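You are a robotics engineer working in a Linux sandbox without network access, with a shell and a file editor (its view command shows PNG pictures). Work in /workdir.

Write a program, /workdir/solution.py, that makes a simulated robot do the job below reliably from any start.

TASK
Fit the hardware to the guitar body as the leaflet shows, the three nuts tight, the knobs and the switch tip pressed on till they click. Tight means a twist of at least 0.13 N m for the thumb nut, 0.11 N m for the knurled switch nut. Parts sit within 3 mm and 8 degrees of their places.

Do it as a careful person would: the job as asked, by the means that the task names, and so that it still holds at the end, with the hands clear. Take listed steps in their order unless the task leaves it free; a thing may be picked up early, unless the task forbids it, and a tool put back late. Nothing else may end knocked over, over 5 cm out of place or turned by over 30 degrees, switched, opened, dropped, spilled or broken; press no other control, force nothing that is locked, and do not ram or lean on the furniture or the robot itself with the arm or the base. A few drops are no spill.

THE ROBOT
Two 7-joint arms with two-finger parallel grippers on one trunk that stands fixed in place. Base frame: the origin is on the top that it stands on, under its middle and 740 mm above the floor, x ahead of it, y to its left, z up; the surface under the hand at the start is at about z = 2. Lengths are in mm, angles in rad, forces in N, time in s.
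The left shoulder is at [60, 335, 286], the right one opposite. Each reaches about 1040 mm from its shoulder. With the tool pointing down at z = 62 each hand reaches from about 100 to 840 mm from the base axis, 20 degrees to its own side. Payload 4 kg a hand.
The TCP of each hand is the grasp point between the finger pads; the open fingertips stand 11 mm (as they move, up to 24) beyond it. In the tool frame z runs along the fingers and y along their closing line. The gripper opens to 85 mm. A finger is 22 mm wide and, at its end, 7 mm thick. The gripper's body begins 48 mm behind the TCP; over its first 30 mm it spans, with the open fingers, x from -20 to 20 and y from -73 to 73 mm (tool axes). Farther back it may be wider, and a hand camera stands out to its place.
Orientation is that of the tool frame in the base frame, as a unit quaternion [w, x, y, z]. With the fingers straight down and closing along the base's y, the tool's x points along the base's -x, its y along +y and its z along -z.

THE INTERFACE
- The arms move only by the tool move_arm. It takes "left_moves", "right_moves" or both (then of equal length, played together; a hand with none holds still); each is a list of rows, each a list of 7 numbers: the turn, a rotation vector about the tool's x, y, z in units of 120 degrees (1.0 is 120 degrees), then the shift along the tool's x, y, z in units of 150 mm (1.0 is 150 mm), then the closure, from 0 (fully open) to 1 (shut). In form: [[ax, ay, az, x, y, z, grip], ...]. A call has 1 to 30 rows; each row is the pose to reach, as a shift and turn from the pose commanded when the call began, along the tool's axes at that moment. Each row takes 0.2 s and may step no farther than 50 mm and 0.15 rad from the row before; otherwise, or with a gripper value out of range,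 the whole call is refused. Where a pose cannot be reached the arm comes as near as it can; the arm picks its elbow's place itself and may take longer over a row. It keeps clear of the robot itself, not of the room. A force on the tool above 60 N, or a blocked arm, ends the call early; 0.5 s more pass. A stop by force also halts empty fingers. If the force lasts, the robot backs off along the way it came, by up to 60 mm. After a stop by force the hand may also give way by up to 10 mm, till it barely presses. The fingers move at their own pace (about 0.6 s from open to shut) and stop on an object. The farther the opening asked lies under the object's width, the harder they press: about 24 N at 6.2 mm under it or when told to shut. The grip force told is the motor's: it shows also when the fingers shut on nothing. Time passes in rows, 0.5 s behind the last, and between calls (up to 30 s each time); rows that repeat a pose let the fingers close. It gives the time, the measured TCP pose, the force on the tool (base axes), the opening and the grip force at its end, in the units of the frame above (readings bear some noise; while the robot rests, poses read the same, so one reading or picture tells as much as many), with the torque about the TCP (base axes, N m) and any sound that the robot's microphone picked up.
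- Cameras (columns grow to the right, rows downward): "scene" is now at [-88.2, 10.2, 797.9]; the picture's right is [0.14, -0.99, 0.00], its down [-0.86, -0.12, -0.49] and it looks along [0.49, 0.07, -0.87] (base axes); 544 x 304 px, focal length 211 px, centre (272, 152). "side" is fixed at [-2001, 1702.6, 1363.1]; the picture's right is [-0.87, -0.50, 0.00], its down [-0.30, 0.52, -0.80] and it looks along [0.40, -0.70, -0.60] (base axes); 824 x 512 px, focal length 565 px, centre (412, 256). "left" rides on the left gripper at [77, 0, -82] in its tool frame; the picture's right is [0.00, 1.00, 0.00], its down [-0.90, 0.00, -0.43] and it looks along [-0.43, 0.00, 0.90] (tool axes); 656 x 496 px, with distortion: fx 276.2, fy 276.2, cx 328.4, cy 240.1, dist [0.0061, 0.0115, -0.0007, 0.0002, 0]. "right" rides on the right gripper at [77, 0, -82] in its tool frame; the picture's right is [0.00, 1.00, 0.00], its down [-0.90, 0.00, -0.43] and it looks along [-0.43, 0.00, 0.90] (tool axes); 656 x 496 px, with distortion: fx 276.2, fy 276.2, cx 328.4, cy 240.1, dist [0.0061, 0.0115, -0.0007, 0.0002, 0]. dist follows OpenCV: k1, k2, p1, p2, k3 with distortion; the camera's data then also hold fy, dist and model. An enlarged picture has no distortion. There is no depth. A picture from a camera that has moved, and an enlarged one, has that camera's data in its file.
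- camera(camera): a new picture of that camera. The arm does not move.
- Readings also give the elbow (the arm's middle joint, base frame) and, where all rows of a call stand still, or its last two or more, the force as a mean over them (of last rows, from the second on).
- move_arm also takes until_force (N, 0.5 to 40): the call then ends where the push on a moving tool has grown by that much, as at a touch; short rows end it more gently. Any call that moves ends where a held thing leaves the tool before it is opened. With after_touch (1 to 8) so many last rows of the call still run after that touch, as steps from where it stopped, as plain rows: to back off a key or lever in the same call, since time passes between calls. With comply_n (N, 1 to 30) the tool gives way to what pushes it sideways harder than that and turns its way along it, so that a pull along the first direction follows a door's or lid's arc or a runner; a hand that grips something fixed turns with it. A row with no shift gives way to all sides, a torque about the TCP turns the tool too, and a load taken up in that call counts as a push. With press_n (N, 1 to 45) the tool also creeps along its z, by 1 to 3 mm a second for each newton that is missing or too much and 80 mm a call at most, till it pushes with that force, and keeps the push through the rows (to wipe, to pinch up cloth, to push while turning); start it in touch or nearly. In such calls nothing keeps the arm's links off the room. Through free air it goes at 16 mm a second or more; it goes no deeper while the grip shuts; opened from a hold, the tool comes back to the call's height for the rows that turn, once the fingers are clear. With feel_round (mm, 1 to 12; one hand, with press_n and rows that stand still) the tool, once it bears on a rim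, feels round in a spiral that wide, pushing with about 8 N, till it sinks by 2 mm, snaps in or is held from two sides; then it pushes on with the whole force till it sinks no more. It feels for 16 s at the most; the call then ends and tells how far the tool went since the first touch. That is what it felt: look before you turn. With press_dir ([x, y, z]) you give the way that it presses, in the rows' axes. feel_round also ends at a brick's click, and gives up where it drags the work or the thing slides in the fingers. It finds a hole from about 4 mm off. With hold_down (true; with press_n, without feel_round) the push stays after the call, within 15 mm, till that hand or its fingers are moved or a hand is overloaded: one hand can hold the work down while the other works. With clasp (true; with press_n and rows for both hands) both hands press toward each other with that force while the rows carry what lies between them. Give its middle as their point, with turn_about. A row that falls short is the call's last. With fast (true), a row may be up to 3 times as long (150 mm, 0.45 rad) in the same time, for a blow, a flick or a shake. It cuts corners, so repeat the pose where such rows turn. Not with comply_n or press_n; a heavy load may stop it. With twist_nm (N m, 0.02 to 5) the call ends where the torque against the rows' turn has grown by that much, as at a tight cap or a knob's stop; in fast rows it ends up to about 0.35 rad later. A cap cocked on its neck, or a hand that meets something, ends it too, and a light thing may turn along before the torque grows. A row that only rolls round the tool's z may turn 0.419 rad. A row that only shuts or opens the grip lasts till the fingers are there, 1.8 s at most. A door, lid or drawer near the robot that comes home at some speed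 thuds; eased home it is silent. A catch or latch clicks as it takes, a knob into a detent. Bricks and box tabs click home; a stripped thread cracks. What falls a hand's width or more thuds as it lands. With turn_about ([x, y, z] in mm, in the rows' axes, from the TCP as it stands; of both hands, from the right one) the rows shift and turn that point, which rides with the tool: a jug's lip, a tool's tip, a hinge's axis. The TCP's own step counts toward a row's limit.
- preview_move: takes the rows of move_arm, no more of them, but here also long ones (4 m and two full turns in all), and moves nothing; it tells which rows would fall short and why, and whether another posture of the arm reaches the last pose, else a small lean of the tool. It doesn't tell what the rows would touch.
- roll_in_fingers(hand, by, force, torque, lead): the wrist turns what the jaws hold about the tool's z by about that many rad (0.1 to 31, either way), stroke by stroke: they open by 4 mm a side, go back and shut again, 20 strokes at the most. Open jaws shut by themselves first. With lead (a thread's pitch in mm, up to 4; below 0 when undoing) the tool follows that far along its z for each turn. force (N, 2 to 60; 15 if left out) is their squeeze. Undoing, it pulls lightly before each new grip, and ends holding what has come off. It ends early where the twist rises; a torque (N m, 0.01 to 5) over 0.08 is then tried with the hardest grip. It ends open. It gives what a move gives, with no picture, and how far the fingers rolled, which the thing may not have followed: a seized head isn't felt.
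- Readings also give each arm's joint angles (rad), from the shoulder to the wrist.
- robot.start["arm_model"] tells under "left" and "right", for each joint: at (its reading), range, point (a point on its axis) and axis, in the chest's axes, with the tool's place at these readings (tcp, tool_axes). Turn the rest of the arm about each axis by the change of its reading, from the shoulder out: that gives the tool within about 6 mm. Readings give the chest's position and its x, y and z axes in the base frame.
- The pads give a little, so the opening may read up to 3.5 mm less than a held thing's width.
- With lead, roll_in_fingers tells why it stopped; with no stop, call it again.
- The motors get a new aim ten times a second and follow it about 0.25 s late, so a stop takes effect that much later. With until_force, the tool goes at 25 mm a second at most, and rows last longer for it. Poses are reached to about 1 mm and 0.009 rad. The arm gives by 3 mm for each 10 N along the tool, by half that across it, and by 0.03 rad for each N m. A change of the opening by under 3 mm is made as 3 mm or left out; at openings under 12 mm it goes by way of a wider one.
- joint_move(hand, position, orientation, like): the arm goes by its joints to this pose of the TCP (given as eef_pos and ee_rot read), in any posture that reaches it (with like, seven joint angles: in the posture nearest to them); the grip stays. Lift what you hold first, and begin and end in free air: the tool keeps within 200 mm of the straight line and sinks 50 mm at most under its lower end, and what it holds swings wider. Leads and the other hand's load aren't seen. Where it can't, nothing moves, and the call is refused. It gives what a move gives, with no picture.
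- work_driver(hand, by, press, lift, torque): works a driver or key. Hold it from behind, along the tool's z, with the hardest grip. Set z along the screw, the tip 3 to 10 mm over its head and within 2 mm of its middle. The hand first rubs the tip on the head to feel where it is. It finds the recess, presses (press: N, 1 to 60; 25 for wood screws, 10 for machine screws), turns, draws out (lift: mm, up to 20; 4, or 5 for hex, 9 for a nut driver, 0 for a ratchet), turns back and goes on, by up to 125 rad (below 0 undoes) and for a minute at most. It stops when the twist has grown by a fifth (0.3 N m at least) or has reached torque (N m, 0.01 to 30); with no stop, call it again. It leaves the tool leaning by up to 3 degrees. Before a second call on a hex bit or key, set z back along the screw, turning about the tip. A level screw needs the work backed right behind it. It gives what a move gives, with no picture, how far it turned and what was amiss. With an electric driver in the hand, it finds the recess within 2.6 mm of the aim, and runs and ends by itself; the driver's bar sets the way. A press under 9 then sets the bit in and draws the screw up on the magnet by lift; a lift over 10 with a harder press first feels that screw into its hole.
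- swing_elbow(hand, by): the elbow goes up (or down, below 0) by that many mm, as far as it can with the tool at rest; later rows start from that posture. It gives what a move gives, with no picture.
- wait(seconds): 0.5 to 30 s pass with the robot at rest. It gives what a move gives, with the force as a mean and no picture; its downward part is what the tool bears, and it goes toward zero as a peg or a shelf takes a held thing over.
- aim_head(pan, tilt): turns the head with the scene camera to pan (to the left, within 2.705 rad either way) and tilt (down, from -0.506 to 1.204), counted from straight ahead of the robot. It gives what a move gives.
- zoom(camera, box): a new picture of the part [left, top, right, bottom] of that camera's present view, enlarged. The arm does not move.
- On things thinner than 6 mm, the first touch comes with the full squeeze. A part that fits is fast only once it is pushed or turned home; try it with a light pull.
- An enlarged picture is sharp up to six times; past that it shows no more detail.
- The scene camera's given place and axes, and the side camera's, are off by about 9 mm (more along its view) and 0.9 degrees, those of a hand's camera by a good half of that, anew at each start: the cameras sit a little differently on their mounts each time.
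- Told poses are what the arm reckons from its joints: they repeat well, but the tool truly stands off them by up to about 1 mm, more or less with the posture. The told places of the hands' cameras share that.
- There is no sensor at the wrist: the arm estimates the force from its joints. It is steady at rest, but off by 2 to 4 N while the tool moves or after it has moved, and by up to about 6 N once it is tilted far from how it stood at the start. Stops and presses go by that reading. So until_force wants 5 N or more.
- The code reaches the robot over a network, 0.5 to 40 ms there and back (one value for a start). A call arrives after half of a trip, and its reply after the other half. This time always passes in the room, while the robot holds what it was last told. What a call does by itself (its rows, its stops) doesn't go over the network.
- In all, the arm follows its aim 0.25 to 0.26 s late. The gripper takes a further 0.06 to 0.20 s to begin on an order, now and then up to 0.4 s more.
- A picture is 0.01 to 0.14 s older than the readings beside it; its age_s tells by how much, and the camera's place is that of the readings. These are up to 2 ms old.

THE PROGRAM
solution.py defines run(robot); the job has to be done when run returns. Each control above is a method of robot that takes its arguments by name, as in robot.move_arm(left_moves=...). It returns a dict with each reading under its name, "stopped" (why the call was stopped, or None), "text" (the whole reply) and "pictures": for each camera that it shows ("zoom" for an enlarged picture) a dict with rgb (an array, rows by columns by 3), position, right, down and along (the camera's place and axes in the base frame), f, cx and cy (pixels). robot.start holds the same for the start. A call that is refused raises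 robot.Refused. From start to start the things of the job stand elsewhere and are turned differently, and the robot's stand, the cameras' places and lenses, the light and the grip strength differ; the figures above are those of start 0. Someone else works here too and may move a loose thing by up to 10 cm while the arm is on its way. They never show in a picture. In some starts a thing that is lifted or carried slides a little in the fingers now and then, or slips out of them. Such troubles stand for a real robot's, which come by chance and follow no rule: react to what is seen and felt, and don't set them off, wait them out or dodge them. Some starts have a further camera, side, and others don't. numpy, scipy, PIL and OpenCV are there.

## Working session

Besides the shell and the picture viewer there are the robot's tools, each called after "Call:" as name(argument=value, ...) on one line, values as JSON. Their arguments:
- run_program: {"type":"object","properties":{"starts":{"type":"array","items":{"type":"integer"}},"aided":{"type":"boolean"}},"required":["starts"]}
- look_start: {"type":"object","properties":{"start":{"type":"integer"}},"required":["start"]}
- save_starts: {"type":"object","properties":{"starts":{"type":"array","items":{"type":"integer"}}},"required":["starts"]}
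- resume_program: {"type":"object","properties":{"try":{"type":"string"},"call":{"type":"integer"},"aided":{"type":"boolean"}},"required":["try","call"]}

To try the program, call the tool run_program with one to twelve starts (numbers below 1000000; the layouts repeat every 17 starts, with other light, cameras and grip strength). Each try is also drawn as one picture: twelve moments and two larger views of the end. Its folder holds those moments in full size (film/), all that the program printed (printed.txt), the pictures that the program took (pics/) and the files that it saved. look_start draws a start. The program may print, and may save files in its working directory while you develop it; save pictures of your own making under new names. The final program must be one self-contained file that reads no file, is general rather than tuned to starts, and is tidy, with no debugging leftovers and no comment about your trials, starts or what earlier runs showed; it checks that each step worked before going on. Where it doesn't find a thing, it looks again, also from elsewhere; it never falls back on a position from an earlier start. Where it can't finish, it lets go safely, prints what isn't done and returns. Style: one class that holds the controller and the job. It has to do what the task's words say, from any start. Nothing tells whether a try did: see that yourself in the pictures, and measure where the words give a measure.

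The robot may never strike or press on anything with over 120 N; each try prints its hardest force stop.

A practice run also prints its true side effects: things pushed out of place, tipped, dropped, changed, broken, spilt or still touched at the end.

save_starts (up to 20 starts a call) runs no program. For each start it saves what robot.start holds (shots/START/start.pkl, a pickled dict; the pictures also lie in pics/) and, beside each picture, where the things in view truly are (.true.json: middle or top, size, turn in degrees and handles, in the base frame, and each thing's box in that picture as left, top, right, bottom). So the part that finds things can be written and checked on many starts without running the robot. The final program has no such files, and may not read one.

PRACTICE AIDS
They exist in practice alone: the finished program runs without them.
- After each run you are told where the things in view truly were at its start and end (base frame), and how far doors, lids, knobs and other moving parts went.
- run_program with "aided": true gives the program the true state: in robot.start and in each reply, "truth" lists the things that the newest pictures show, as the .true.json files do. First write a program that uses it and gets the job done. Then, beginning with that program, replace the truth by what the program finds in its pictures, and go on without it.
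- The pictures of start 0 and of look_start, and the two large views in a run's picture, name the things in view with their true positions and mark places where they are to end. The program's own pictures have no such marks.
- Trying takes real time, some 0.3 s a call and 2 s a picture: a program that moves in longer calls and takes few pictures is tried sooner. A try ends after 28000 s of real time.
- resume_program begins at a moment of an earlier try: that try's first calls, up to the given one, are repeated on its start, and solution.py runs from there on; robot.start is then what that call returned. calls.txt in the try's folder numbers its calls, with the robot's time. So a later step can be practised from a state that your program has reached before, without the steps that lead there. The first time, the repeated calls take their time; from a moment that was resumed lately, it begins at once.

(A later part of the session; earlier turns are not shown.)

```bash
cd /workdir/dev; ls; wc -l src/*; cat build.sh; cat logged.py; ls ../runs | tail -20; nproc; uptime
```

```text
base0.py
blob.py
build.sh
cal007.pkl
cal010.pkl
col.py
collect.py
dims.py
ex2.py
exp1.py
exstat.py
few.py
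fitter.py
load.py
logged.py
lv.py
m1.py
m2.py
m3.py
m4.py
m5.py
meas.py
mock.py
mont.py
ortho.py
outl.py
ov.py
pv.py
res.pkl
show.py
sl.sh
src
src_014
subset.py
tcal.py
tchart.py
tconf.py
tdark.py
tp2.py
tp3.py
tp4.py
tp5.py
tparts.py
tplan.py
tslide.py
tworld.py
tworlds.py
wd.py
worlds.pkl
   60 src/10_head.py
  107 src/20_util.py
  105 src/24_shapes.py
  160 src/26_parts.py
  146 src/28_edges.py
  100 src/29a_colours.py
  151 src/29b_pose.py
   28 src/30_init.py
  249 src/40_arm.py
   97 src/50_views.py
  182 src/60_bench.py
  131 src/70_plans.py
  261 src/80_job.py
 1777 total
#!/bin/bash
# usage: build.sh [extra dev files]
cd /workdir/dev; cat src/*.py > fitter.py; cat fitter.py "$@" > ../solution.py; mkdir -p /tmp/b; cd /tmp/b; cp /workdir/solution.py .; python3 -c "import solution"

# ---- development logging
import pickle, time, traceback, re
np.set_printoptions(precision=2, suppress=True, linewidth=250)
LOG=open('log.txt','w'); VIEWS=[]; DEPTH=[0]
def say(*a): print(' '*DEPTH[0]+' '.join(str(x) for x in a),file=LOG,flush=True)
def brief(x):
    if isinstance(x,np.ndarray):
        if x.shape==(4,4): return f"<{x[:3,3]} z{x[:3,2]} yaw{np.degrees(np.arctan2(x[1,0],x[0,0])):.2f}>"
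        return str(x) if x.size<8 else f"arr{x.shape}"
    if isinstance(x,SimpleNamespace):
        if hasattr(x,'skin'): return x.name
        if hasattr(x,'rgb'): return f"v{getattr(x,'index','')}"
        if hasattr(x,'depth'): return f"step{[s is x for s in STEPS].index(True)}"
        return '{'+' '.join(f"{k}={brief(v)}" for k,v in vars(x).items())+'}'
    if isinstance(x,(list,tuple)): return '['+' '.join(brief(v) for v in x[:13])+']'
    if isinstance(x,float): return f"{x:.3f}".rstrip('0')
    return 'fn' if callable(x) else str(x)
class Abort(Exception): pass
class Rec:
    def __init__(s,r): s._r=r; s.start=r.start; s.Refused=r.Refused; s.nz=0; s.n=0; s.t=0; s.truth=[]
    def __getattr__(s,n):
        f=getattr(s._r,n)
        def g(**k):
            try: o=f(**k)
            except s.Refused as e: say('REFUSED',n,e); raise
            s.n+=1; s.t=o.get('t',getattr(s,'t',0))
            if s.t>6200 or s.nz>480: raise Abort('too long')
            if n=='preview_move':
                if 'short' in o['text']: say('PREVIEW',len(list(k.values())[0]),o['text'][:250])
                return o
            if n=='zoom': s.nz+=1; s.truth=o.get('truth') or []
            h=k.get('hand') or ('left' if 'left_moves' in k else 'right')
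            opt={a:b for a,b in k.items() if not a.endswith('moves')}
            extra={a:b for a,b in o.items() if not a.startswith(('left','right','chest','head')) and a not in('text','pictures','t','truth','stopped','stops so far') and not a.startswith('stopped')}
            if n in('move_arm','roll_in_fingers','joint_move') and (opt or o.get('stopped') or extra):
                say(f"#{s.n} {n} {h} {brief(list(opt.values()))} -> t{o['t']} {o[h+'_eef_pos']} F{o[h+'_force']} M{o[h+'_moment']} w{o[h+'_grip_width']} STOP={str(o.get('stopped'))[:95]} {extra}")
                if n=='roll_in_fingers' or 'press_n' in k: say('   TEXT',' | '.join(l for l in o['text'].split('\n') if not l.startswith(('left_','right_','chest','head','t:','truth','left joints','right joints'))) [:700])
            return o
        return g
def traced(f,name,method):
    def g(*a,**k):
        args=brief(list(a[1:] if method else a)+list(k.values()))
        if name in NEST: say(f"{name} {args}"+(f" #{a[0].robot.n} t{getattr(a[0].robot,'t',0)} cpu{time.process_time():.0f}" if method else '')); DEPTH[0]+=1
        try: r=f(*a,**k)
        except RuntimeError as e:
            if name in NEST: say('!!',e)
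            raise
        finally: DEPTH[0]-=name in NEST
        if name in NEST:
            if r is not None: say(' =',brief(r))
        else: say(f"{name} {args} = {brief(r)}")
        if name in AFTER: say(' ',AFTER[name](r,*a))
        return r
    return g
def truth_of(f,kind,p):
    c=[t for t in f.robot.truth if t['name']==kind.name]
    if not c: return ''
    t=min(c,key=lambda t:np.linalg.norm(np.array(t['centre'])-p)); return f"TRUE {t['centre']} yaw{t['yaw']} T{t['tilt']} z{t['foot_top_z']}"
NEST='calibrate find_bench measure_body take_stock examine attempt plan drag pick check_grip set_down locate_place insert bear_down screw_down press_home inspect withdraw'.split()
AFTER=dict(calibrate=lambda r,f,h:f"mount {f.mount[h][:3,3]-CAMERA_MOUNT[:3,3]}",
  measure_body=lambda r,f,*a:f"body {brief(f.body)} boards {brief(f.boards)} leaflet {brief(f.leaflet)}",
  pick=lambda r,f,p:f"width {f.opening(p.hand)} inhand {brief(np.linalg.inv(f.held[p.hand].grip))}",
  check_grip=lambda r,f,h:f"inhand {brief(np.linalg.inv(f.held[h].grip))} "+truth_of(f,f.held[h].kind,f.aim[h][:3,3])+f" est {carry(f.aim[h]@np.linalg.inv(f.held[h].grip),f.held[h].kind.middle)}",
  examine=lambda r,f,p,k,*a:"examined "+(truth_of(f,r.kind,r.pose[:3,3])+f" est {carry(r.pose,r.kind.middle)} {r.kind.name} {r.share:.2f} z{r.pose[:3,2]}" if r else f"nothing for {k.name} at {p}"),
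  inspect=lambda r,f,s,p:"inspected "+(f"{r.share:.2f} {within(p.home,r.pose[:3,3])} " if r else 'NONE ')+truth_of(f,s.kind,p.home[:3,3])+f" home {carry(p.home,s.kind.middle)} fast={p.fast}")
for _n in NEST+['seat_of','unwind']:
    if hasattr(GuitarFitter,_n): setattr(GuitarFitter,_n,traced(getattr(GuitarFitter,_n),_n,True))
_pic=GuitarFitter.picture
def _picture(f,hand,box):
    before=f.aim[hand]; v=_pic(f,hand,box); v.index=f.robot.nz-1
    VIEWS.append(dict(index=v.index,hand=hand,tool=v.tool,eye=v.eye,focal=v.focal,centre=v.centre,opening=v.opening,joints=f.state[hand+'_joint angles'],call=f.robot.n))
    d=v.tool[:3,3]-before[:3,3]
    say(f"pic v{v.index} {hand} at {v.tool[:3,3].round()} tilt{np.degrees(tilt_of(v.tool)):.0f} aimerr {d} q{np.round(f.state[hand+'_joint angles'],1)}")
    return v
GuitarFitter.picture=_picture
_es=edge_support
def edge_support(views,pose,edges,tolerance=0.3):
    r=_es(views,pose,edges,tolerance)
    if 'part_edges' not in edges.__qualname__: say(f"support {edges.__qualname__[:12]} {r[0]:.0f}/{r[1]:.0f}={r[0]/(r[1]+1e-9):.2f}")
    return r
find_pose=traced(find_pose,'find_pose',False)
_refit=refit
def refit(views,kind,pose,spread,reaches):
    r=_refit(views,kind,pose,spread,reaches)
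    if spread[0]!=5: say(f"refit {brief(views)} moved {r.pose[:3,3]-pose[:3,3]} rot {np.degrees(rotvec(r.pose@np.linalg.inv(pose)))} share {r.share:.2f}")
    return r
_fly=GuitarFitter.fly
def _fly2(f,hand,goal,opening=None):
    r=_fly(f,hand,goal,opening)
    if not r: say('FLY failed',hand,brief(goal),'strain',f.strain(hand,goal),'at',brief(f.reading(hand)),f.state[hand+'_joint angles'])
    return r
GuitarFitter.fly=_fly2
_fif=find_in_fingers
def find_in_fingers(view,kind,pose,downs):
    r=_fif(view,kind,pose,downs); say(f"infingers moved {carry(r.pose,kind.middle)-carry(pose,kind.middle)} rot {np.degrees(rotvec(r.pose@np.linalg.inv(pose)))} share {r.share:.2f}"); return r
def run(robot):
    f=GuitarFitter(Rec(robot))
    if 'TWEAK' in globals(): TWEAK(f)
    try: f.run()
    except Exception: say(traceback.format_exc()); print(traceback.format_exc()[-600:])
    finally:
        pickle.dump(dict(views=VIEWS,body=f.body,mount=f.mount,boards=f.boards,leaflet=f.leaflet),open('log.pkl','wb')); say('END done',len(f.done),'t',f.robot.t,'cpu',time.process_time(),'calls',f.robot.n,'pics',f.robot.nz)
014_start1
014_start10
014_start2
014_start3
014_start4
014_start5
014_start6
014_start8
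015_start340
015_start341
015_start342
015_start343
015_start344
015_start345
015_start346
015_start347
015_start351
015_start352
015_start354
015_start356
2
 23:13:35 up  5:54,  0 users,  load average: 0.07, 1.32, 7.35
```

```bash
cd /workdir/dev; cat src/10_head.py src/20_util.py src/24_shapes.py src/26_parts.py
```

```text
"""Fits the hardware to the guitar body in the order of the leaflet.

Every part is found by its colour, measured by fitting its outline to
close-ups from the hand cameras, stood upright if need be, measured again in
the fingers, and set on its place. Lengths are in mm, angles in rad; poses are
4 x 4 matrices in the base frame.
"""
from contextlib import suppress
from itertools import product
from types import SimpleNamespace

import cv2
import numpy as np
from scipy import ndimage
from scipy.spatial import ConvexHull, cKDTree
from scipy.spatial.transform import Rotation

HANDS = ("left", "right")
UP = np.array([0.0, 0.0, 1.0])

# The arm, the gripper and the nominal place of the camera on it.
UPPER_ARM, FOREARM, WRIST_TO_TCP = 421.0, 314.0, 309.5
REACH, STEEPEST_ARM, PARKING_BEARING = (258.0, 715.0), 1.45, 1.25
FULL_OPENING = 85.0
PAD_HALF_WIDTH, PAD_LENGTH, PAD_THICKNESS, RUBBER = 11.0, 37.5, 6.6, 1.55
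TOOL_DOWN = np.diag([1.0, -1.0, -1.0])
CAMERA_MOUNT = np.array([[0.0, -0.90226, -0.43119, 77.0],
                         [1.0, 0.0, 0.0, 0.0],
                         [0.0, -0.43119, 0.90226, -81.5],
                         [0.0, 0.0, 0.0, 1.0]])
PAD_BOXES = ([108, 200, 548, 496], [120, 260, 310, 404], [346, 260, 536, 404], [230, 255, 426, 403])
HEAD_POLE = np.array([-20.0, 0.0, 0.0])

# The maps of the bench: their lower corner, their extent, and the cell of the colour maps.
MAP_CORNER, MAP_EXTENT, MAP_CELL = np.array([-300, -1400]), (1300, 2800), 2
MAP_SHAPE = (MAP_EXTENT[0] // MAP_CELL, MAP_EXTENT[1] // MAP_CELL)

# Distances along a line of sight at which it is tested, and the contrast per pixel of a faint edge.
SIGHT_STEPS = np.array([0.5, 1.2, 2.2, 3.6, 5.5, 8, 11, 15, 19, 24])
FAINT_EDGE = 0.018
PART_COLOURS = ("dark", "pale", "gold")

# The shares of a part's edges that pictures must bear out for it to be perhaps, probably and surely there.
PERHAPS, PROBABLY, SURELY = 0.35, 0.45, 0.53

# Travel: the longest steps of a route in polar terms, and the height kept over things.
ROUTE_STEP, ROUTE_ROOM = np.array([0.06, 38.0, 38.0, 0.09, 0.09, 0.12]), 20.0

# The lines of sight, in the tool frame, that clear the fingers.
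SIGHT_LINES = np.array([[toward, aside, 1.0] for toward in (-0.03, -0.22, -0.42) for aside in (-0.3, 0.0, 0.3)])

# Handling: the room kept under the fingers, their gaps beside a part (with what each costs), and the forces used.
FINGER_ROOM, HAND_ROOM = 0.6, 6.0
GRIP_GAPS, RELEASE_GAP = ((6.0, 0.0), (3.2, 1.2), (1.8, 3.0)), 3.5
TOUCH_FORCE, SEATING_FORCE, LIFTING_FORCE, CLICK_FORCE = 8.0, 10.0, 14.0, 32.0
ARM_GIVE = 0.3
THREAD_PITCH = 1.0
ATTEMPTS = 12


def turn(vector):
    """Rotation matrices from rotation vectors."""
    return Rotation.from_rotvec(vector).as_matrix()


def headings(count):
    """Rotations that divide a full turn about the vertical evenly."""
    return turn(np.arange(count)[:, None] * 2 * np.pi / count * UP)


def rotvec(matrix):
    return Rotation.from_matrix(matrix[..., :3, :3]).as_rotvec()


def winding(poses):
    """Rotation vectors of a series of poses that grow on past half a turn instead of flipping over."""
    vectors = [np.zeros(3)]
    for vector in rotvec(poses):
        choices = vector + 2 * np.pi * np.array([[0], [1], [-1]]) * unit(vector)
        vectors.append(choices[np.linalg.norm(choices - vectors[-1], axis=1).argmin()])
    return np.array(vectors[1:])


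def frame(rotation=np.eye(3), origin=(0.0, 0.0, 0.0)):
    """Poses from rotations and origins; either may be a stack."""
    rotation, origin = np.asarray(rotation, float), np.asarray(origin, float)
    pose = np.zeros(np.broadcast_shapes(rotation.shape[:-2], origin.shape[:-1]) + (4, 4))
    pose[..., :3, :3], pose[..., :3, 3], pose[..., 3, 3] = rotation, origin, 1.0
    return pose


def shifted(pose, shift):
    return frame(pose[..., :3, :3], pose[..., :3, 3] + shift)


def carry(pose, points):
    """Points given in the frame of a pose, in the frame that holds the pose."""
    return np.asarray(points, float) @ pose[:3, :3].T + pose[:3, 3]


def within(pose, points):
    """The reverse of carry."""
    return (np.asarray(points, float) - pose[:3, 3]) @ pose[:3, :3]


def unit(vector):
    return vector / (np.linalg.norm(vector, axis=-1, keepdims=True) + 1e-12)


def angle_between(one, other):
    return np.arctan2(np.linalg.norm(np.cross(one, other), axis=-1), np.sum(one * other, -1))


def swing(start, goal):
    """The rotation vector of the shortest turn from one direction to another."""
    return unit(np.cross(start, goal) + [1e-9, 0, 0]) * angle_between(start, goal)[..., None]


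def wrap(angle):
    return (angle + np.pi) % (2 * np.pi) - np.pi


def ramp(values, low, high):
    return np.clip((values - low) / (high - low), 0, 1)


def grid(*axes):
    """All combinations of the values on the axes, one in each row."""
    return np.stack(np.meshgrid(*axes, indexing="ij"), -1).reshape(-1, len(axes)).astype(float)


def fingertip(opening):
    """How far the fingertips stand beyond the TCP at this opening."""
    return np.sqrt(57.5 ** 2 - (opening / 2 - 5.7) ** 2) - 32.7


def finger_points(width, gap):
    """Points in the tool frame on fingers that close to a width from a gap on each side."""
    half, tip = width / 2 + gap, fingertip(width)
    pad = grid(np.linspace(-11, 11, 7), np.linspace(width / 2 + 1.5, half + PAD_THICKNESS, 4), tip - np.array([0, 6, 16]))
    back = grid([-7, 0, 7], [half + 10, half + 14], tip - np.array([7, 26]))
    knuckle = grid([-14, 0, 14], half + np.array([0, 10, 20, 30]), [tip - 40])
    finger = np.vstack([pad, back, knuckle])
    return np.vstack([finger, finger * [1, -1, 1]])


def hand_points(opening):
    """Points in the tool frame on the links of the fingers, the camera and the wrist."""
    link = grid([-19, 0, 19], np.array([0.3, 0.65, 1.0]) * (opening * 0.3 + 50), [-38, -62])
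    camera = grid([68, 84, 101], [-17, 0, 17], [-84, -114])
    rear = grid([-57, -40], [-25, 0, 25], [-79, -118])
    module = grid([55, 82], [-47, -16, 16, 47], [-142, -168])
    angle, height = grid(np.arange(10) * np.pi / 5, [-95, -130, -170, -215, -260, -310, -350]).T
    wrist = np.c_[45 * np.cos(angle), 45 * np.sin(angle), height]
    return np.vstack([link, link * [1, -1, 1], camera, rear, module, wrist])


def tilt_of(poses):
    """The angle by which tool poses lean from straight down."""
    return np.arccos(np.clip(-poses[..., 2, 2], -1, 1))


def way_out(poses):
    """The steepest way up that lies in the plane of the pads."""
    return unit(UP - poses[..., 2:3, 1] * poses[..., :3, 1])


def lathe(profile, core=(0.0, 0.0), at=(0.0, 0.0)):
    """A profile of (radius, height) corners, swept round a rectangle with these half sides.

    A profile that runs upward bounds material, one that runs downward bounds a hole.
    """
    return np.array(profile, float).reshape(-1, 2), np.array(core, float), np.array(at, float)


def rim(radius, height, core, at, spacing):
    """Points and steps along a rectangle that is grown by a radius."""
    count = max(1, int(np.ceil(radius * np.pi / 2 / min(spacing, 0.5 * radius + 1e-9))))
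    angles = np.r_[np.arange(4)[:, None] + np.linspace(0, 1, count + 1)] * np.pi / 2
    centres = at + core * np.array([[1, 1], [-1, 1], [-1, -1], [1, -1]])
    corners = (centres[:, None] + radius * np.stack([np.cos(angles), np.sin(angles)], -1)).reshape(-1, 2)
    corners = np.c_[corners, np.full(len(corners), height)]
    return dashes(corners, np.roll(corners, -1, 0), spacing)


def dashes(starts, ends, spacing):
    """The middles and the steps of short pieces of straight lines."""
    starts, ends = np.asarray(starts, float), np.asarray(ends, float)
    counts = np.ceil(np.linalg.norm(ends - starts, axis=1) / spacing - 0.05).astype(int)
    line = np.repeat(np.arange(len(starts)), counts)
    piece = np.arange(len(line)) - np.repeat(np.cumsum(counts) - counts, counts) + 0.5
    steps = (ends - starts)[line] / counts[line, None]
    return starts[line] + piece[:, None] * steps, steps


def joined(pieces):
    return tuple(np.concatenate(column) for column in zip(*pieces))


def shape(lathes, marks=(), spacing=1.2):
    """A solid with its sharp rims; marks are flat details that hide nothing."""
    rims, walls = [], []
    for profile, core, at in [*lathes, *marks]:
        heading = np.arctan2(*np.diff(profile, axis=0).T)
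        sharp = np.r_[True, np.abs(wrap(np.diff(heading))) > 0.17, True][:len(profile)]
        corners = np.unique(profile[sharp & (profile[:, 0] > 0)], axis=0)
        rims += [rim(radius, height, core, at, spacing) for radius, height in corners]
    for profile, core, at in lathes:
        walls += [[*at, *core, *low, *high] for low, high in zip(profile, profile[1:]) if low[1] != high[1]]
    return SimpleNamespace(rims=joined(rims), walls=np.array(walls).reshape(-1, 8), spacing=spacing)


def inside(solid, points, depth=0.1):
    """Which of the points lie in the material of a solid."""
    x, y, z = np.moveaxis(np.asarray(points, np.float32), -1, 0)
    winding, radii = np.zeros(x.shape, np.int8), {}
    for *base, r0, z0, r1, z1 in solid.walls.tolist():
        at_x, at_y, half_x, half_y = key = tuple(base)
        if key not in radii:
            radii[key] = np.hypot(np.maximum(np.abs(x - at_x) - half_x, 0), np.maximum(np.abs(y - at_y) - half_y, 0))
        sign = 1 if z1 > z0 else -1
        bound = r0 - sign * depth + (r1 - r0) / (z1 - z0) * (z - z0)
        winding += np.int8(sign) * ((z >= min(z0, z1)) & (z < max(z0, z1)) & (radii[key] < bound))
    return winding > 0


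def edges_seen(solid, eye, tolerance=0.3):
    """Points and steps along the rims and the contours of a solid that an eye in its frame sees.

    Edges that the eye sees within the tolerance of one another share their length.
    """
    walls = solid.walls[(solid.walls[:, 7] > solid.walls[:, 5]) & (solid.walls[:, 4] > 0)]
    at, core, (r0, z0, r1, z1) = walls[:, :2], walls[:, 2:4], walls[:, 4:].T
    offset = eye[:2] - at
    sides = []
    for side in (-1, 1):
        corner = np.zeros_like(at)
        for _ in range(2):
            away = offset - corner
            cosine = (r0 + (r1 - r0) / (z1 - z0) * (eye[2] - z0)) / (np.hypot(*away.T) + 1e-9)
            angle = np.arctan2(away[:, 1], away[:, 0]) + side * np.arccos(np.clip(cosine, -1, 1))
            normal = np.c_[np.cos(angle), np.sin(angle)]
            corner = core * np.sign(normal)
        ends = [np.c_[at + corner + radius[:, None] * normal, height][np.abs(cosine) < 1]
                for radius, height in ((r0, z0), (r1, z1))]
        sides.append(dashes(*ends, solid.spacing))
    points, steps = joined([solid.rims, *sides])
    seen = ~hidden(solid, points, eye)
    points, steps = points[seen], steps[seen]
    across = np.linalg.svd(eye[None])[2][1:].T
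    scale = (eye @ eye / ((eye - points) @ eye))[:, None]
    along = (steps + points * (steps @ eye / (eye @ eye))[:, None]) @ across
    return points, steps / crowding(scale * points @ across, along, 1.5 * solid.spacing, tolerance)[:, None]


def crowding(places, steps, reach, tolerance):
    """How many plane edges run together at each of their points."""
    length, along = np.linalg.norm(steps, axis=1), unit(steps)
    one, other = cKDTree(places).query_pairs(np.hypot(reach, 2 * tolerance), output_type="ndarray").T
    gap = places[one] - places[other]
    lengthwise = np.abs((gap * along[one]).sum(1))
    across = np.abs(gap[:, 0] * along[one, 1] - gap[:, 1] * along[one, 0])
    share = np.maximum(0, 1 - lengthwise / reach) * np.maximum(0, 1 - across / (2 * tolerance))
    share *= (along[one] * along[other]).sum(1) ** 4
    total = length + np.bincount(one, share * length[other], len(places))
    return np.maximum(1, (total + np.bincount(other, share * length[one], len(places))) / reach)


def hidden(solid, points, eye):
    return inside(solid, points + SIGHT_STEPS[:, None, None] * unit(eye - points)).any(0)


def faces(axis, width, low, high):
    """Every way to grip a pair of faces that lie a width apart along an axis.

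    Low and high are the corners of the patch midway between the faces that the pads should cover.
    The grips are poses of the tool in the part's frame, each with a cost for how poorly it holds.
    """
    closing, low, high = np.eye(3)[axis], np.array(low, float), np.array(high, float)
    patch = grid(*(np.linspace(start, end, 9 if end > start else 1) for start, end in zip(low, high)))
    span, tip = np.min((high - low)[high > low]), fingertip(width)
    along = -UP if axis < 2 else np.eye(3)[0]
    sign, angle, aside, depth = grid([1] if axis < 2 else [1, -1], np.radians(np.arange(-180, 180, 10)),
                                     [0, -4, 4, -7.5, 7.5, -9.5, 9.5],
                                     np.arange(-7, 14.1, 1.0 if span < 10 else 1.5)).T
    axes = turn(angle[:, None] * closing) @ np.stack(
        np.broadcast_arrays(sign[:, None] * np.cross(closing, along), sign[:, None] * closing, along), -1)
    origins = (low + high) / 2 - aside[:, None] * axes[:, :, 0] - (tip - depth)[:, None] * axes[:, :, 2]
    x, _, z = np.moveaxis((patch - origins[:, None]) @ axes, -1, 0)
    share = np.minimum(ramp(PAD_HALF_WIDTH - np.abs(x), 1.5, 2.5), ramp(tip - z, -0.5, 1.5)).mean(1)
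    cost = 2 * (1 - share) + 0.7 * np.maximum(0, min(6, span) - share * span) + 0.06 * np.abs(aside)
    cost += 0.04 * np.abs(depth - span / 2 - 1.5) + (axis != 1) * 0.05 * abs(low[1] + high[1])
    keep = share * span >= min(2.8, 0.8 * span)
    return SimpleNamespace(axis=axis, width=width, grips=frame(axes, origins)[keep], cost=cost[keep])


def kind(name, colour, count, size, lathes, marks=(), *, holds, lean):
    """A kind of part. Its frame lies in the middle of its underside, with y along its long side.

    Holds are the faces by which it is gripped; lean is the angle from which it still settles upright.
    """
    solid = shape(lathes, marks, spacing=0.9 + max(size) / 80)
    cell = 1.0 if max(size) < 40 else 2.0
    axes = [np.linspace(low + 0.15, low + side - 0.15, int(side / cell) + 1)
            for low, side in zip((-size[0] / 2, -size[1] / 2, 0), size)]
    cloud = grid(*axes)
    filled = inside(solid, cloud, 0).reshape([len(axis) for axis in axes])
    skin = cloud[(filled & ~ndimage.binary_erosion(filled)).ravel()]
    is_round = size[0] == size[1]
    spins = frame(headings(24 if is_round else 2))
    return SimpleNamespace(name=name, colour=colour, count=count, size=np.array(size, float), solid=solid, skin=skin,
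                           hull=skin[ConvexHull(skin).vertices], cell=cell, round=is_round, spins=spins,
                           middle=size[2] / 2 * UP, radius=max(size) / 2, holds=holds, lean=lean, sketches={})


def girth(width, low, high):
    return faces(1, width, (0, 0, low), (0, 0, high))


def ends(height, radius):
    return faces(2, height, (-radius, -radius, height / 2), (radius, radius, height / 2))


def flanks(width, height):
    return faces(0, width, (0, -8, 0), (0, 8, height))


def bar(width, height, top, half_top):
    """The holds of a long part: across its flanks or from top to bottom, in the middle or toward an end."""
    return [hold for y in (0, -26, 26) for hold in (
        faces(0, width, (0, y - 8, 0), (0, y + 8, height)),
        faces(2, top, (-half_top, y - 8, top / 2), (half_top, y + 8, top / 2)))]


STRINGS = np.arange(6) - 2.5
KNOB = [lathe([(3.2, 12), (3.2, 1), (4.2, 0), (10.9, 0), (10.9, 12.5), (10.5, 15.7), (7.2, 18)])]
KNOB_HOLDS = [girth(21.8, 0, 13), ends(18, 6)]
HUMBUCKER = kind("humbucker", "dark", 2, (38, 70, 26), [lathe([(1, 0), (1, 23.6)], (17.9, 33.9))],
                 [lathe([(2.5, 26)], at=at) for at in grid([-9.4, 9.4], 10 * STRINGS)],
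                 holds=[flanks(38, 23.6), faces(1, 70, (-8, 0, 0), (8, 0, 23.6)), ends(26, 9)], lean=0.5)
PICKUP_RING = kind("pickup ring", "pale", 2, (47, 90, 8),
                   [lathe([(3.1, 0), (3.1, 8)], (20.4, 41.9)), lathe([(0.2, 8), (0.2, 0)], (19.35, 35.35))],
                   holds=[flanks(47, 8), faces(0, 4, (21.5, -8, 0), (21.5, 8, 8)),
                          faces(1, 9.5, (-8, 40.2, 0), (8, 40.2, 8))], lean=0.5)
SWITCH_RING = kind("switch ring", "pale", 1, (34, 34, 2), [lathe([(6.7, 2), (6.7, 0), (17, 0), (17, 2)])],
                   holds=[girth(34, 0, 2)], lean=0.5)
POST = kind("bridge post", "pale", 2, (18, 18, 32),
            [lathe([(4, 0), (4, 16), (8.9, 16), (8.5, 21.6), (2, 21.6), (2, 31)])],
            holds=[girth(17.6, 16, 21.6), ends(32, 2)], lean=0.02)
TAILPIECE = kind("tailpiece", "pale", 1, (20, 102, 14),
                 [lathe([(7, 0), (7, 14)], (3, 44)), *(lathe([(3.4, 14), (3.4, 0)], at=(0, y)) for y in (-41, 41))],
                 [lathe([(0.1, 14.1)], (8, 0.65), (0, y)) for y in 10.4 * STRINGS],
                 holds=bar(20, 14, 14, 9), lean=0.75)
BRIDGE = kind("bridge", "pale", 1, (14, 88, 15),
              [lathe([(5, 0), (5, 11)], (2, 39)), *(lathe([(2.4, 11), (2.4, 0)], at=(0, y)) for y in (-37, 37)),
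               *(lathe([(0.4, 11), (0.4, 15)], (1.6, 3.6), (0, y)) for y in 10.4 * STRINGS)],
              holds=bar(14, 11, 15, 2), lean=0.7)
SWITCH_NUT = kind("knurled switch nut", "pale", 1, (19, 19, 8),
                  [lathe([(6.1, 7.8), (6.1, 0.8), (6.9, 0), (9.4, 0.3), (9.2, 7.5)])],
                  holds=[girth(18.6, 0, 7.8), ends(8, 8)], lean=0.65)
THUMB_NUT = kind("thumb nut", "gold", 2, (18, 18, 12),
                 [lathe([(3.2, 9), (3.2, 0.7), (3.9, 0), (8.9, 0), (8.9, 9), (8.1, 10.6), (5.6, 12)])],
                 holds=[girth(17.8, 0, 9), ends(12, 5)], lean=0.55)
SWITCH_TIP = kind("switch tip", "gold", 1, (12, 12, 17),
                  [lathe([(2.3, 10), (2.3, 0.8), (3.1, 0), (5.7, 0), (5.7, 11.9), (5.1, 15), (2.3, 17)])],
                  holds=[girth(11.4, 0, 12), ends(17, 2)], lean=0.15)
CREAM_KNOB = kind("cream tone knob", "pale", 2, (22, 22, 18), KNOB, holds=KNOB_HOLDS, lean=0.35)
BLACK_KNOB = kind("black volume knob", "dark", 2, (22, 22, 18), KNOB, holds=KNOB_HOLDS, lean=0.35)
KINDS = (HUMBUCKER, PICKUP_RING, TAILPIECE, BRIDGE, SWITCH_RING, CREAM_KNOB, BLACK_KNOB, POST, SWITCH_NUT,
         THUMB_NUT, SWITCH_TIP)

# The body. Its frame lies on its top, in the middle of the rear cavity, with x toward the neck.
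BODY_HEIGHT = 45.0
BODY_OUTLINE = np.array([
    (-190, 0), (-188, -42), (-179, -84), (-165, -117), (-140, -137), (-107, -149), (-80, -151), (-44, -144),
    (7, -120), (49, -109), (85, -115), (118, -122), (160, -119), (185, -105), (191, -90), (184, -75), (160, -65),
    (159, -47), (173, -31), (173, 31), (169, 45), (179, 67), (214, 79), (224, 97), (213, 117), (172, 127),
    (127, 126), (76, 115), (34, 122), (-11, 144), (-74, 154), (-110, 149), (-146, 127), (-171, 96), (-187, 54)])
BODY_OUTLINE = np.c_[BODY_OUTLINE, np.zeros(len(BODY_OUTLINE))]
CAVITIES, BUSHINGS, STUDS, SWITCH = [(0, 0), (98, 0)], [(-44, -37), (-44, 37)], [(-90, -41), (-90, 41)], [(136, 92)]
OUTER_POTS, INNER_POTS = [(-74, -130), (-140, -108)], [(-42, -92), (-102, -86)]
SOCKETS = [(solid, frame(origin=[x, y, 0])) for solid, spots in (
    (shape([], [lathe([(0.2, 0)], (19.4, 35.4))], 2.0), CAVITIES),
    (shape([], [lathe([(4.1, 0)]), lathe([(6.5, 0)])]), BUSHINGS),
    (shape([lathe([(2.95, 1), (2.95, 21)])]), STUDS),
    (shape([lathe([(6, 0), (6, 8.4), (2, 8.4), (2, 25.5)])]), SWITCH),
    (shape([lathe([(3, 2), (3, 13.5)])]), OUTER_POTS + INNER_POTS)) for x, y in spots]


def places(kind, spots, seat, entry, drop=0.0, twist=0.0, clicks=False):
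    """Places on the body, with the heights of a part's underside when it is home and when it first meets the place.

    Drop is how far above home it may be let go; twist is the torque that a nut is tightened with.
    """
    return [SimpleNamespace(kind=kind, home=frame(origin=[x, y, seat]), depth=entry - seat, drop=drop, twist=twist,
                            clicks=clicks) for x, y in spots]


STEPS = [*places(HUMBUCKER, CAVITIES, -14, 0, drop=6),
         *places(PICKUP_RING, CAVITIES, 0, 8, drop=2.5),
         *places(SWITCH_RING, SWITCH, 0, 9, drop=5),
         *places(POST, BUSHINGS, -13.6, 2, drop=7),
         *places(TAILPIECE, [(-90, 0)], 0, 22, drop=5),
         *places(BRIDGE, [(-44, 0)], 8, 18, drop=4),
         *places(SWITCH_NUT, SWITCH, 2, 9, twist=0.17),
         *places(THUMB_NUT, STUDS, 14, 22, twist=0.19),
         *places(SWITCH_TIP, SWITCH, 13.5, 26, drop=5, clicks=True),
         *places(CREAM_KNOB, OUTER_POTS, 2.5, 14.5, drop=4.5, clicks=True),
         *places(BLACK_KNOB, INNER_POTS, 2.5, 14.5, drop=4.5, clicks=True)]

# The boards, and the leaflet with its frame in the middle of its front foot and x toward the wall.
BOARD_SIZE = np.array([300, 144, 18])
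BOARD = shape([lathe([(1, 0), (1, BOARD_SIZE[2])], BOARD_SIZE[:2] / 2 - 1)], spacing=5)
BOARD_CORNERS = np.array([(1, 1, 0), (-1, 1, 0), (-1, -1, 0), (1, -1, 0)]) * (BOARD_SIZE / 2 + 0.5)
PEG_SHOULDER, PEG_HEIGHT = 25.5, 36.0
LEAFLET_HALF_WIDTH, LEAFLET_HALF_DEPTH, LEAFLET_HEIGHT = 210, 95, 265
WALL_DISTANCE, WORK_HALF_WIDTH, CLUTTER_HEIGHT = 190, 505, 115


def pad_edges(opening):
    """The edges of the finger pads that a hand's camera sees, in the tool frame."""
    half, tip = opening / 2 + 0.1, fingertip(opening)
    near, far, rear = PAD_HALF_WIDTH - 0.3, -PAD_HALF_WIDTH - 0.3, tip - PAD_LENGTH
    lines = np.array([[(near, half + PAD_THICKNESS, rear + 1), (near, half + PAD_THICKNESS, tip - 4)],
                      [(near, half + RUBBER, rear), (near, half + RUBBER, tip - 4)],
                      [(near, half + RUBBER, rear), (near, half + PAD_THICKNESS - 0.5, rear)],
                      [(far, half, rear), (far, half, tip - 5)],
                      [(far + 5, half, tip), (near - 5, half, tip)]])
    lines = np.vstack([lines, lines * [1, -1, 1]])
    return dashes(lines[:, 0], lines[:, 1], 1.0)
```

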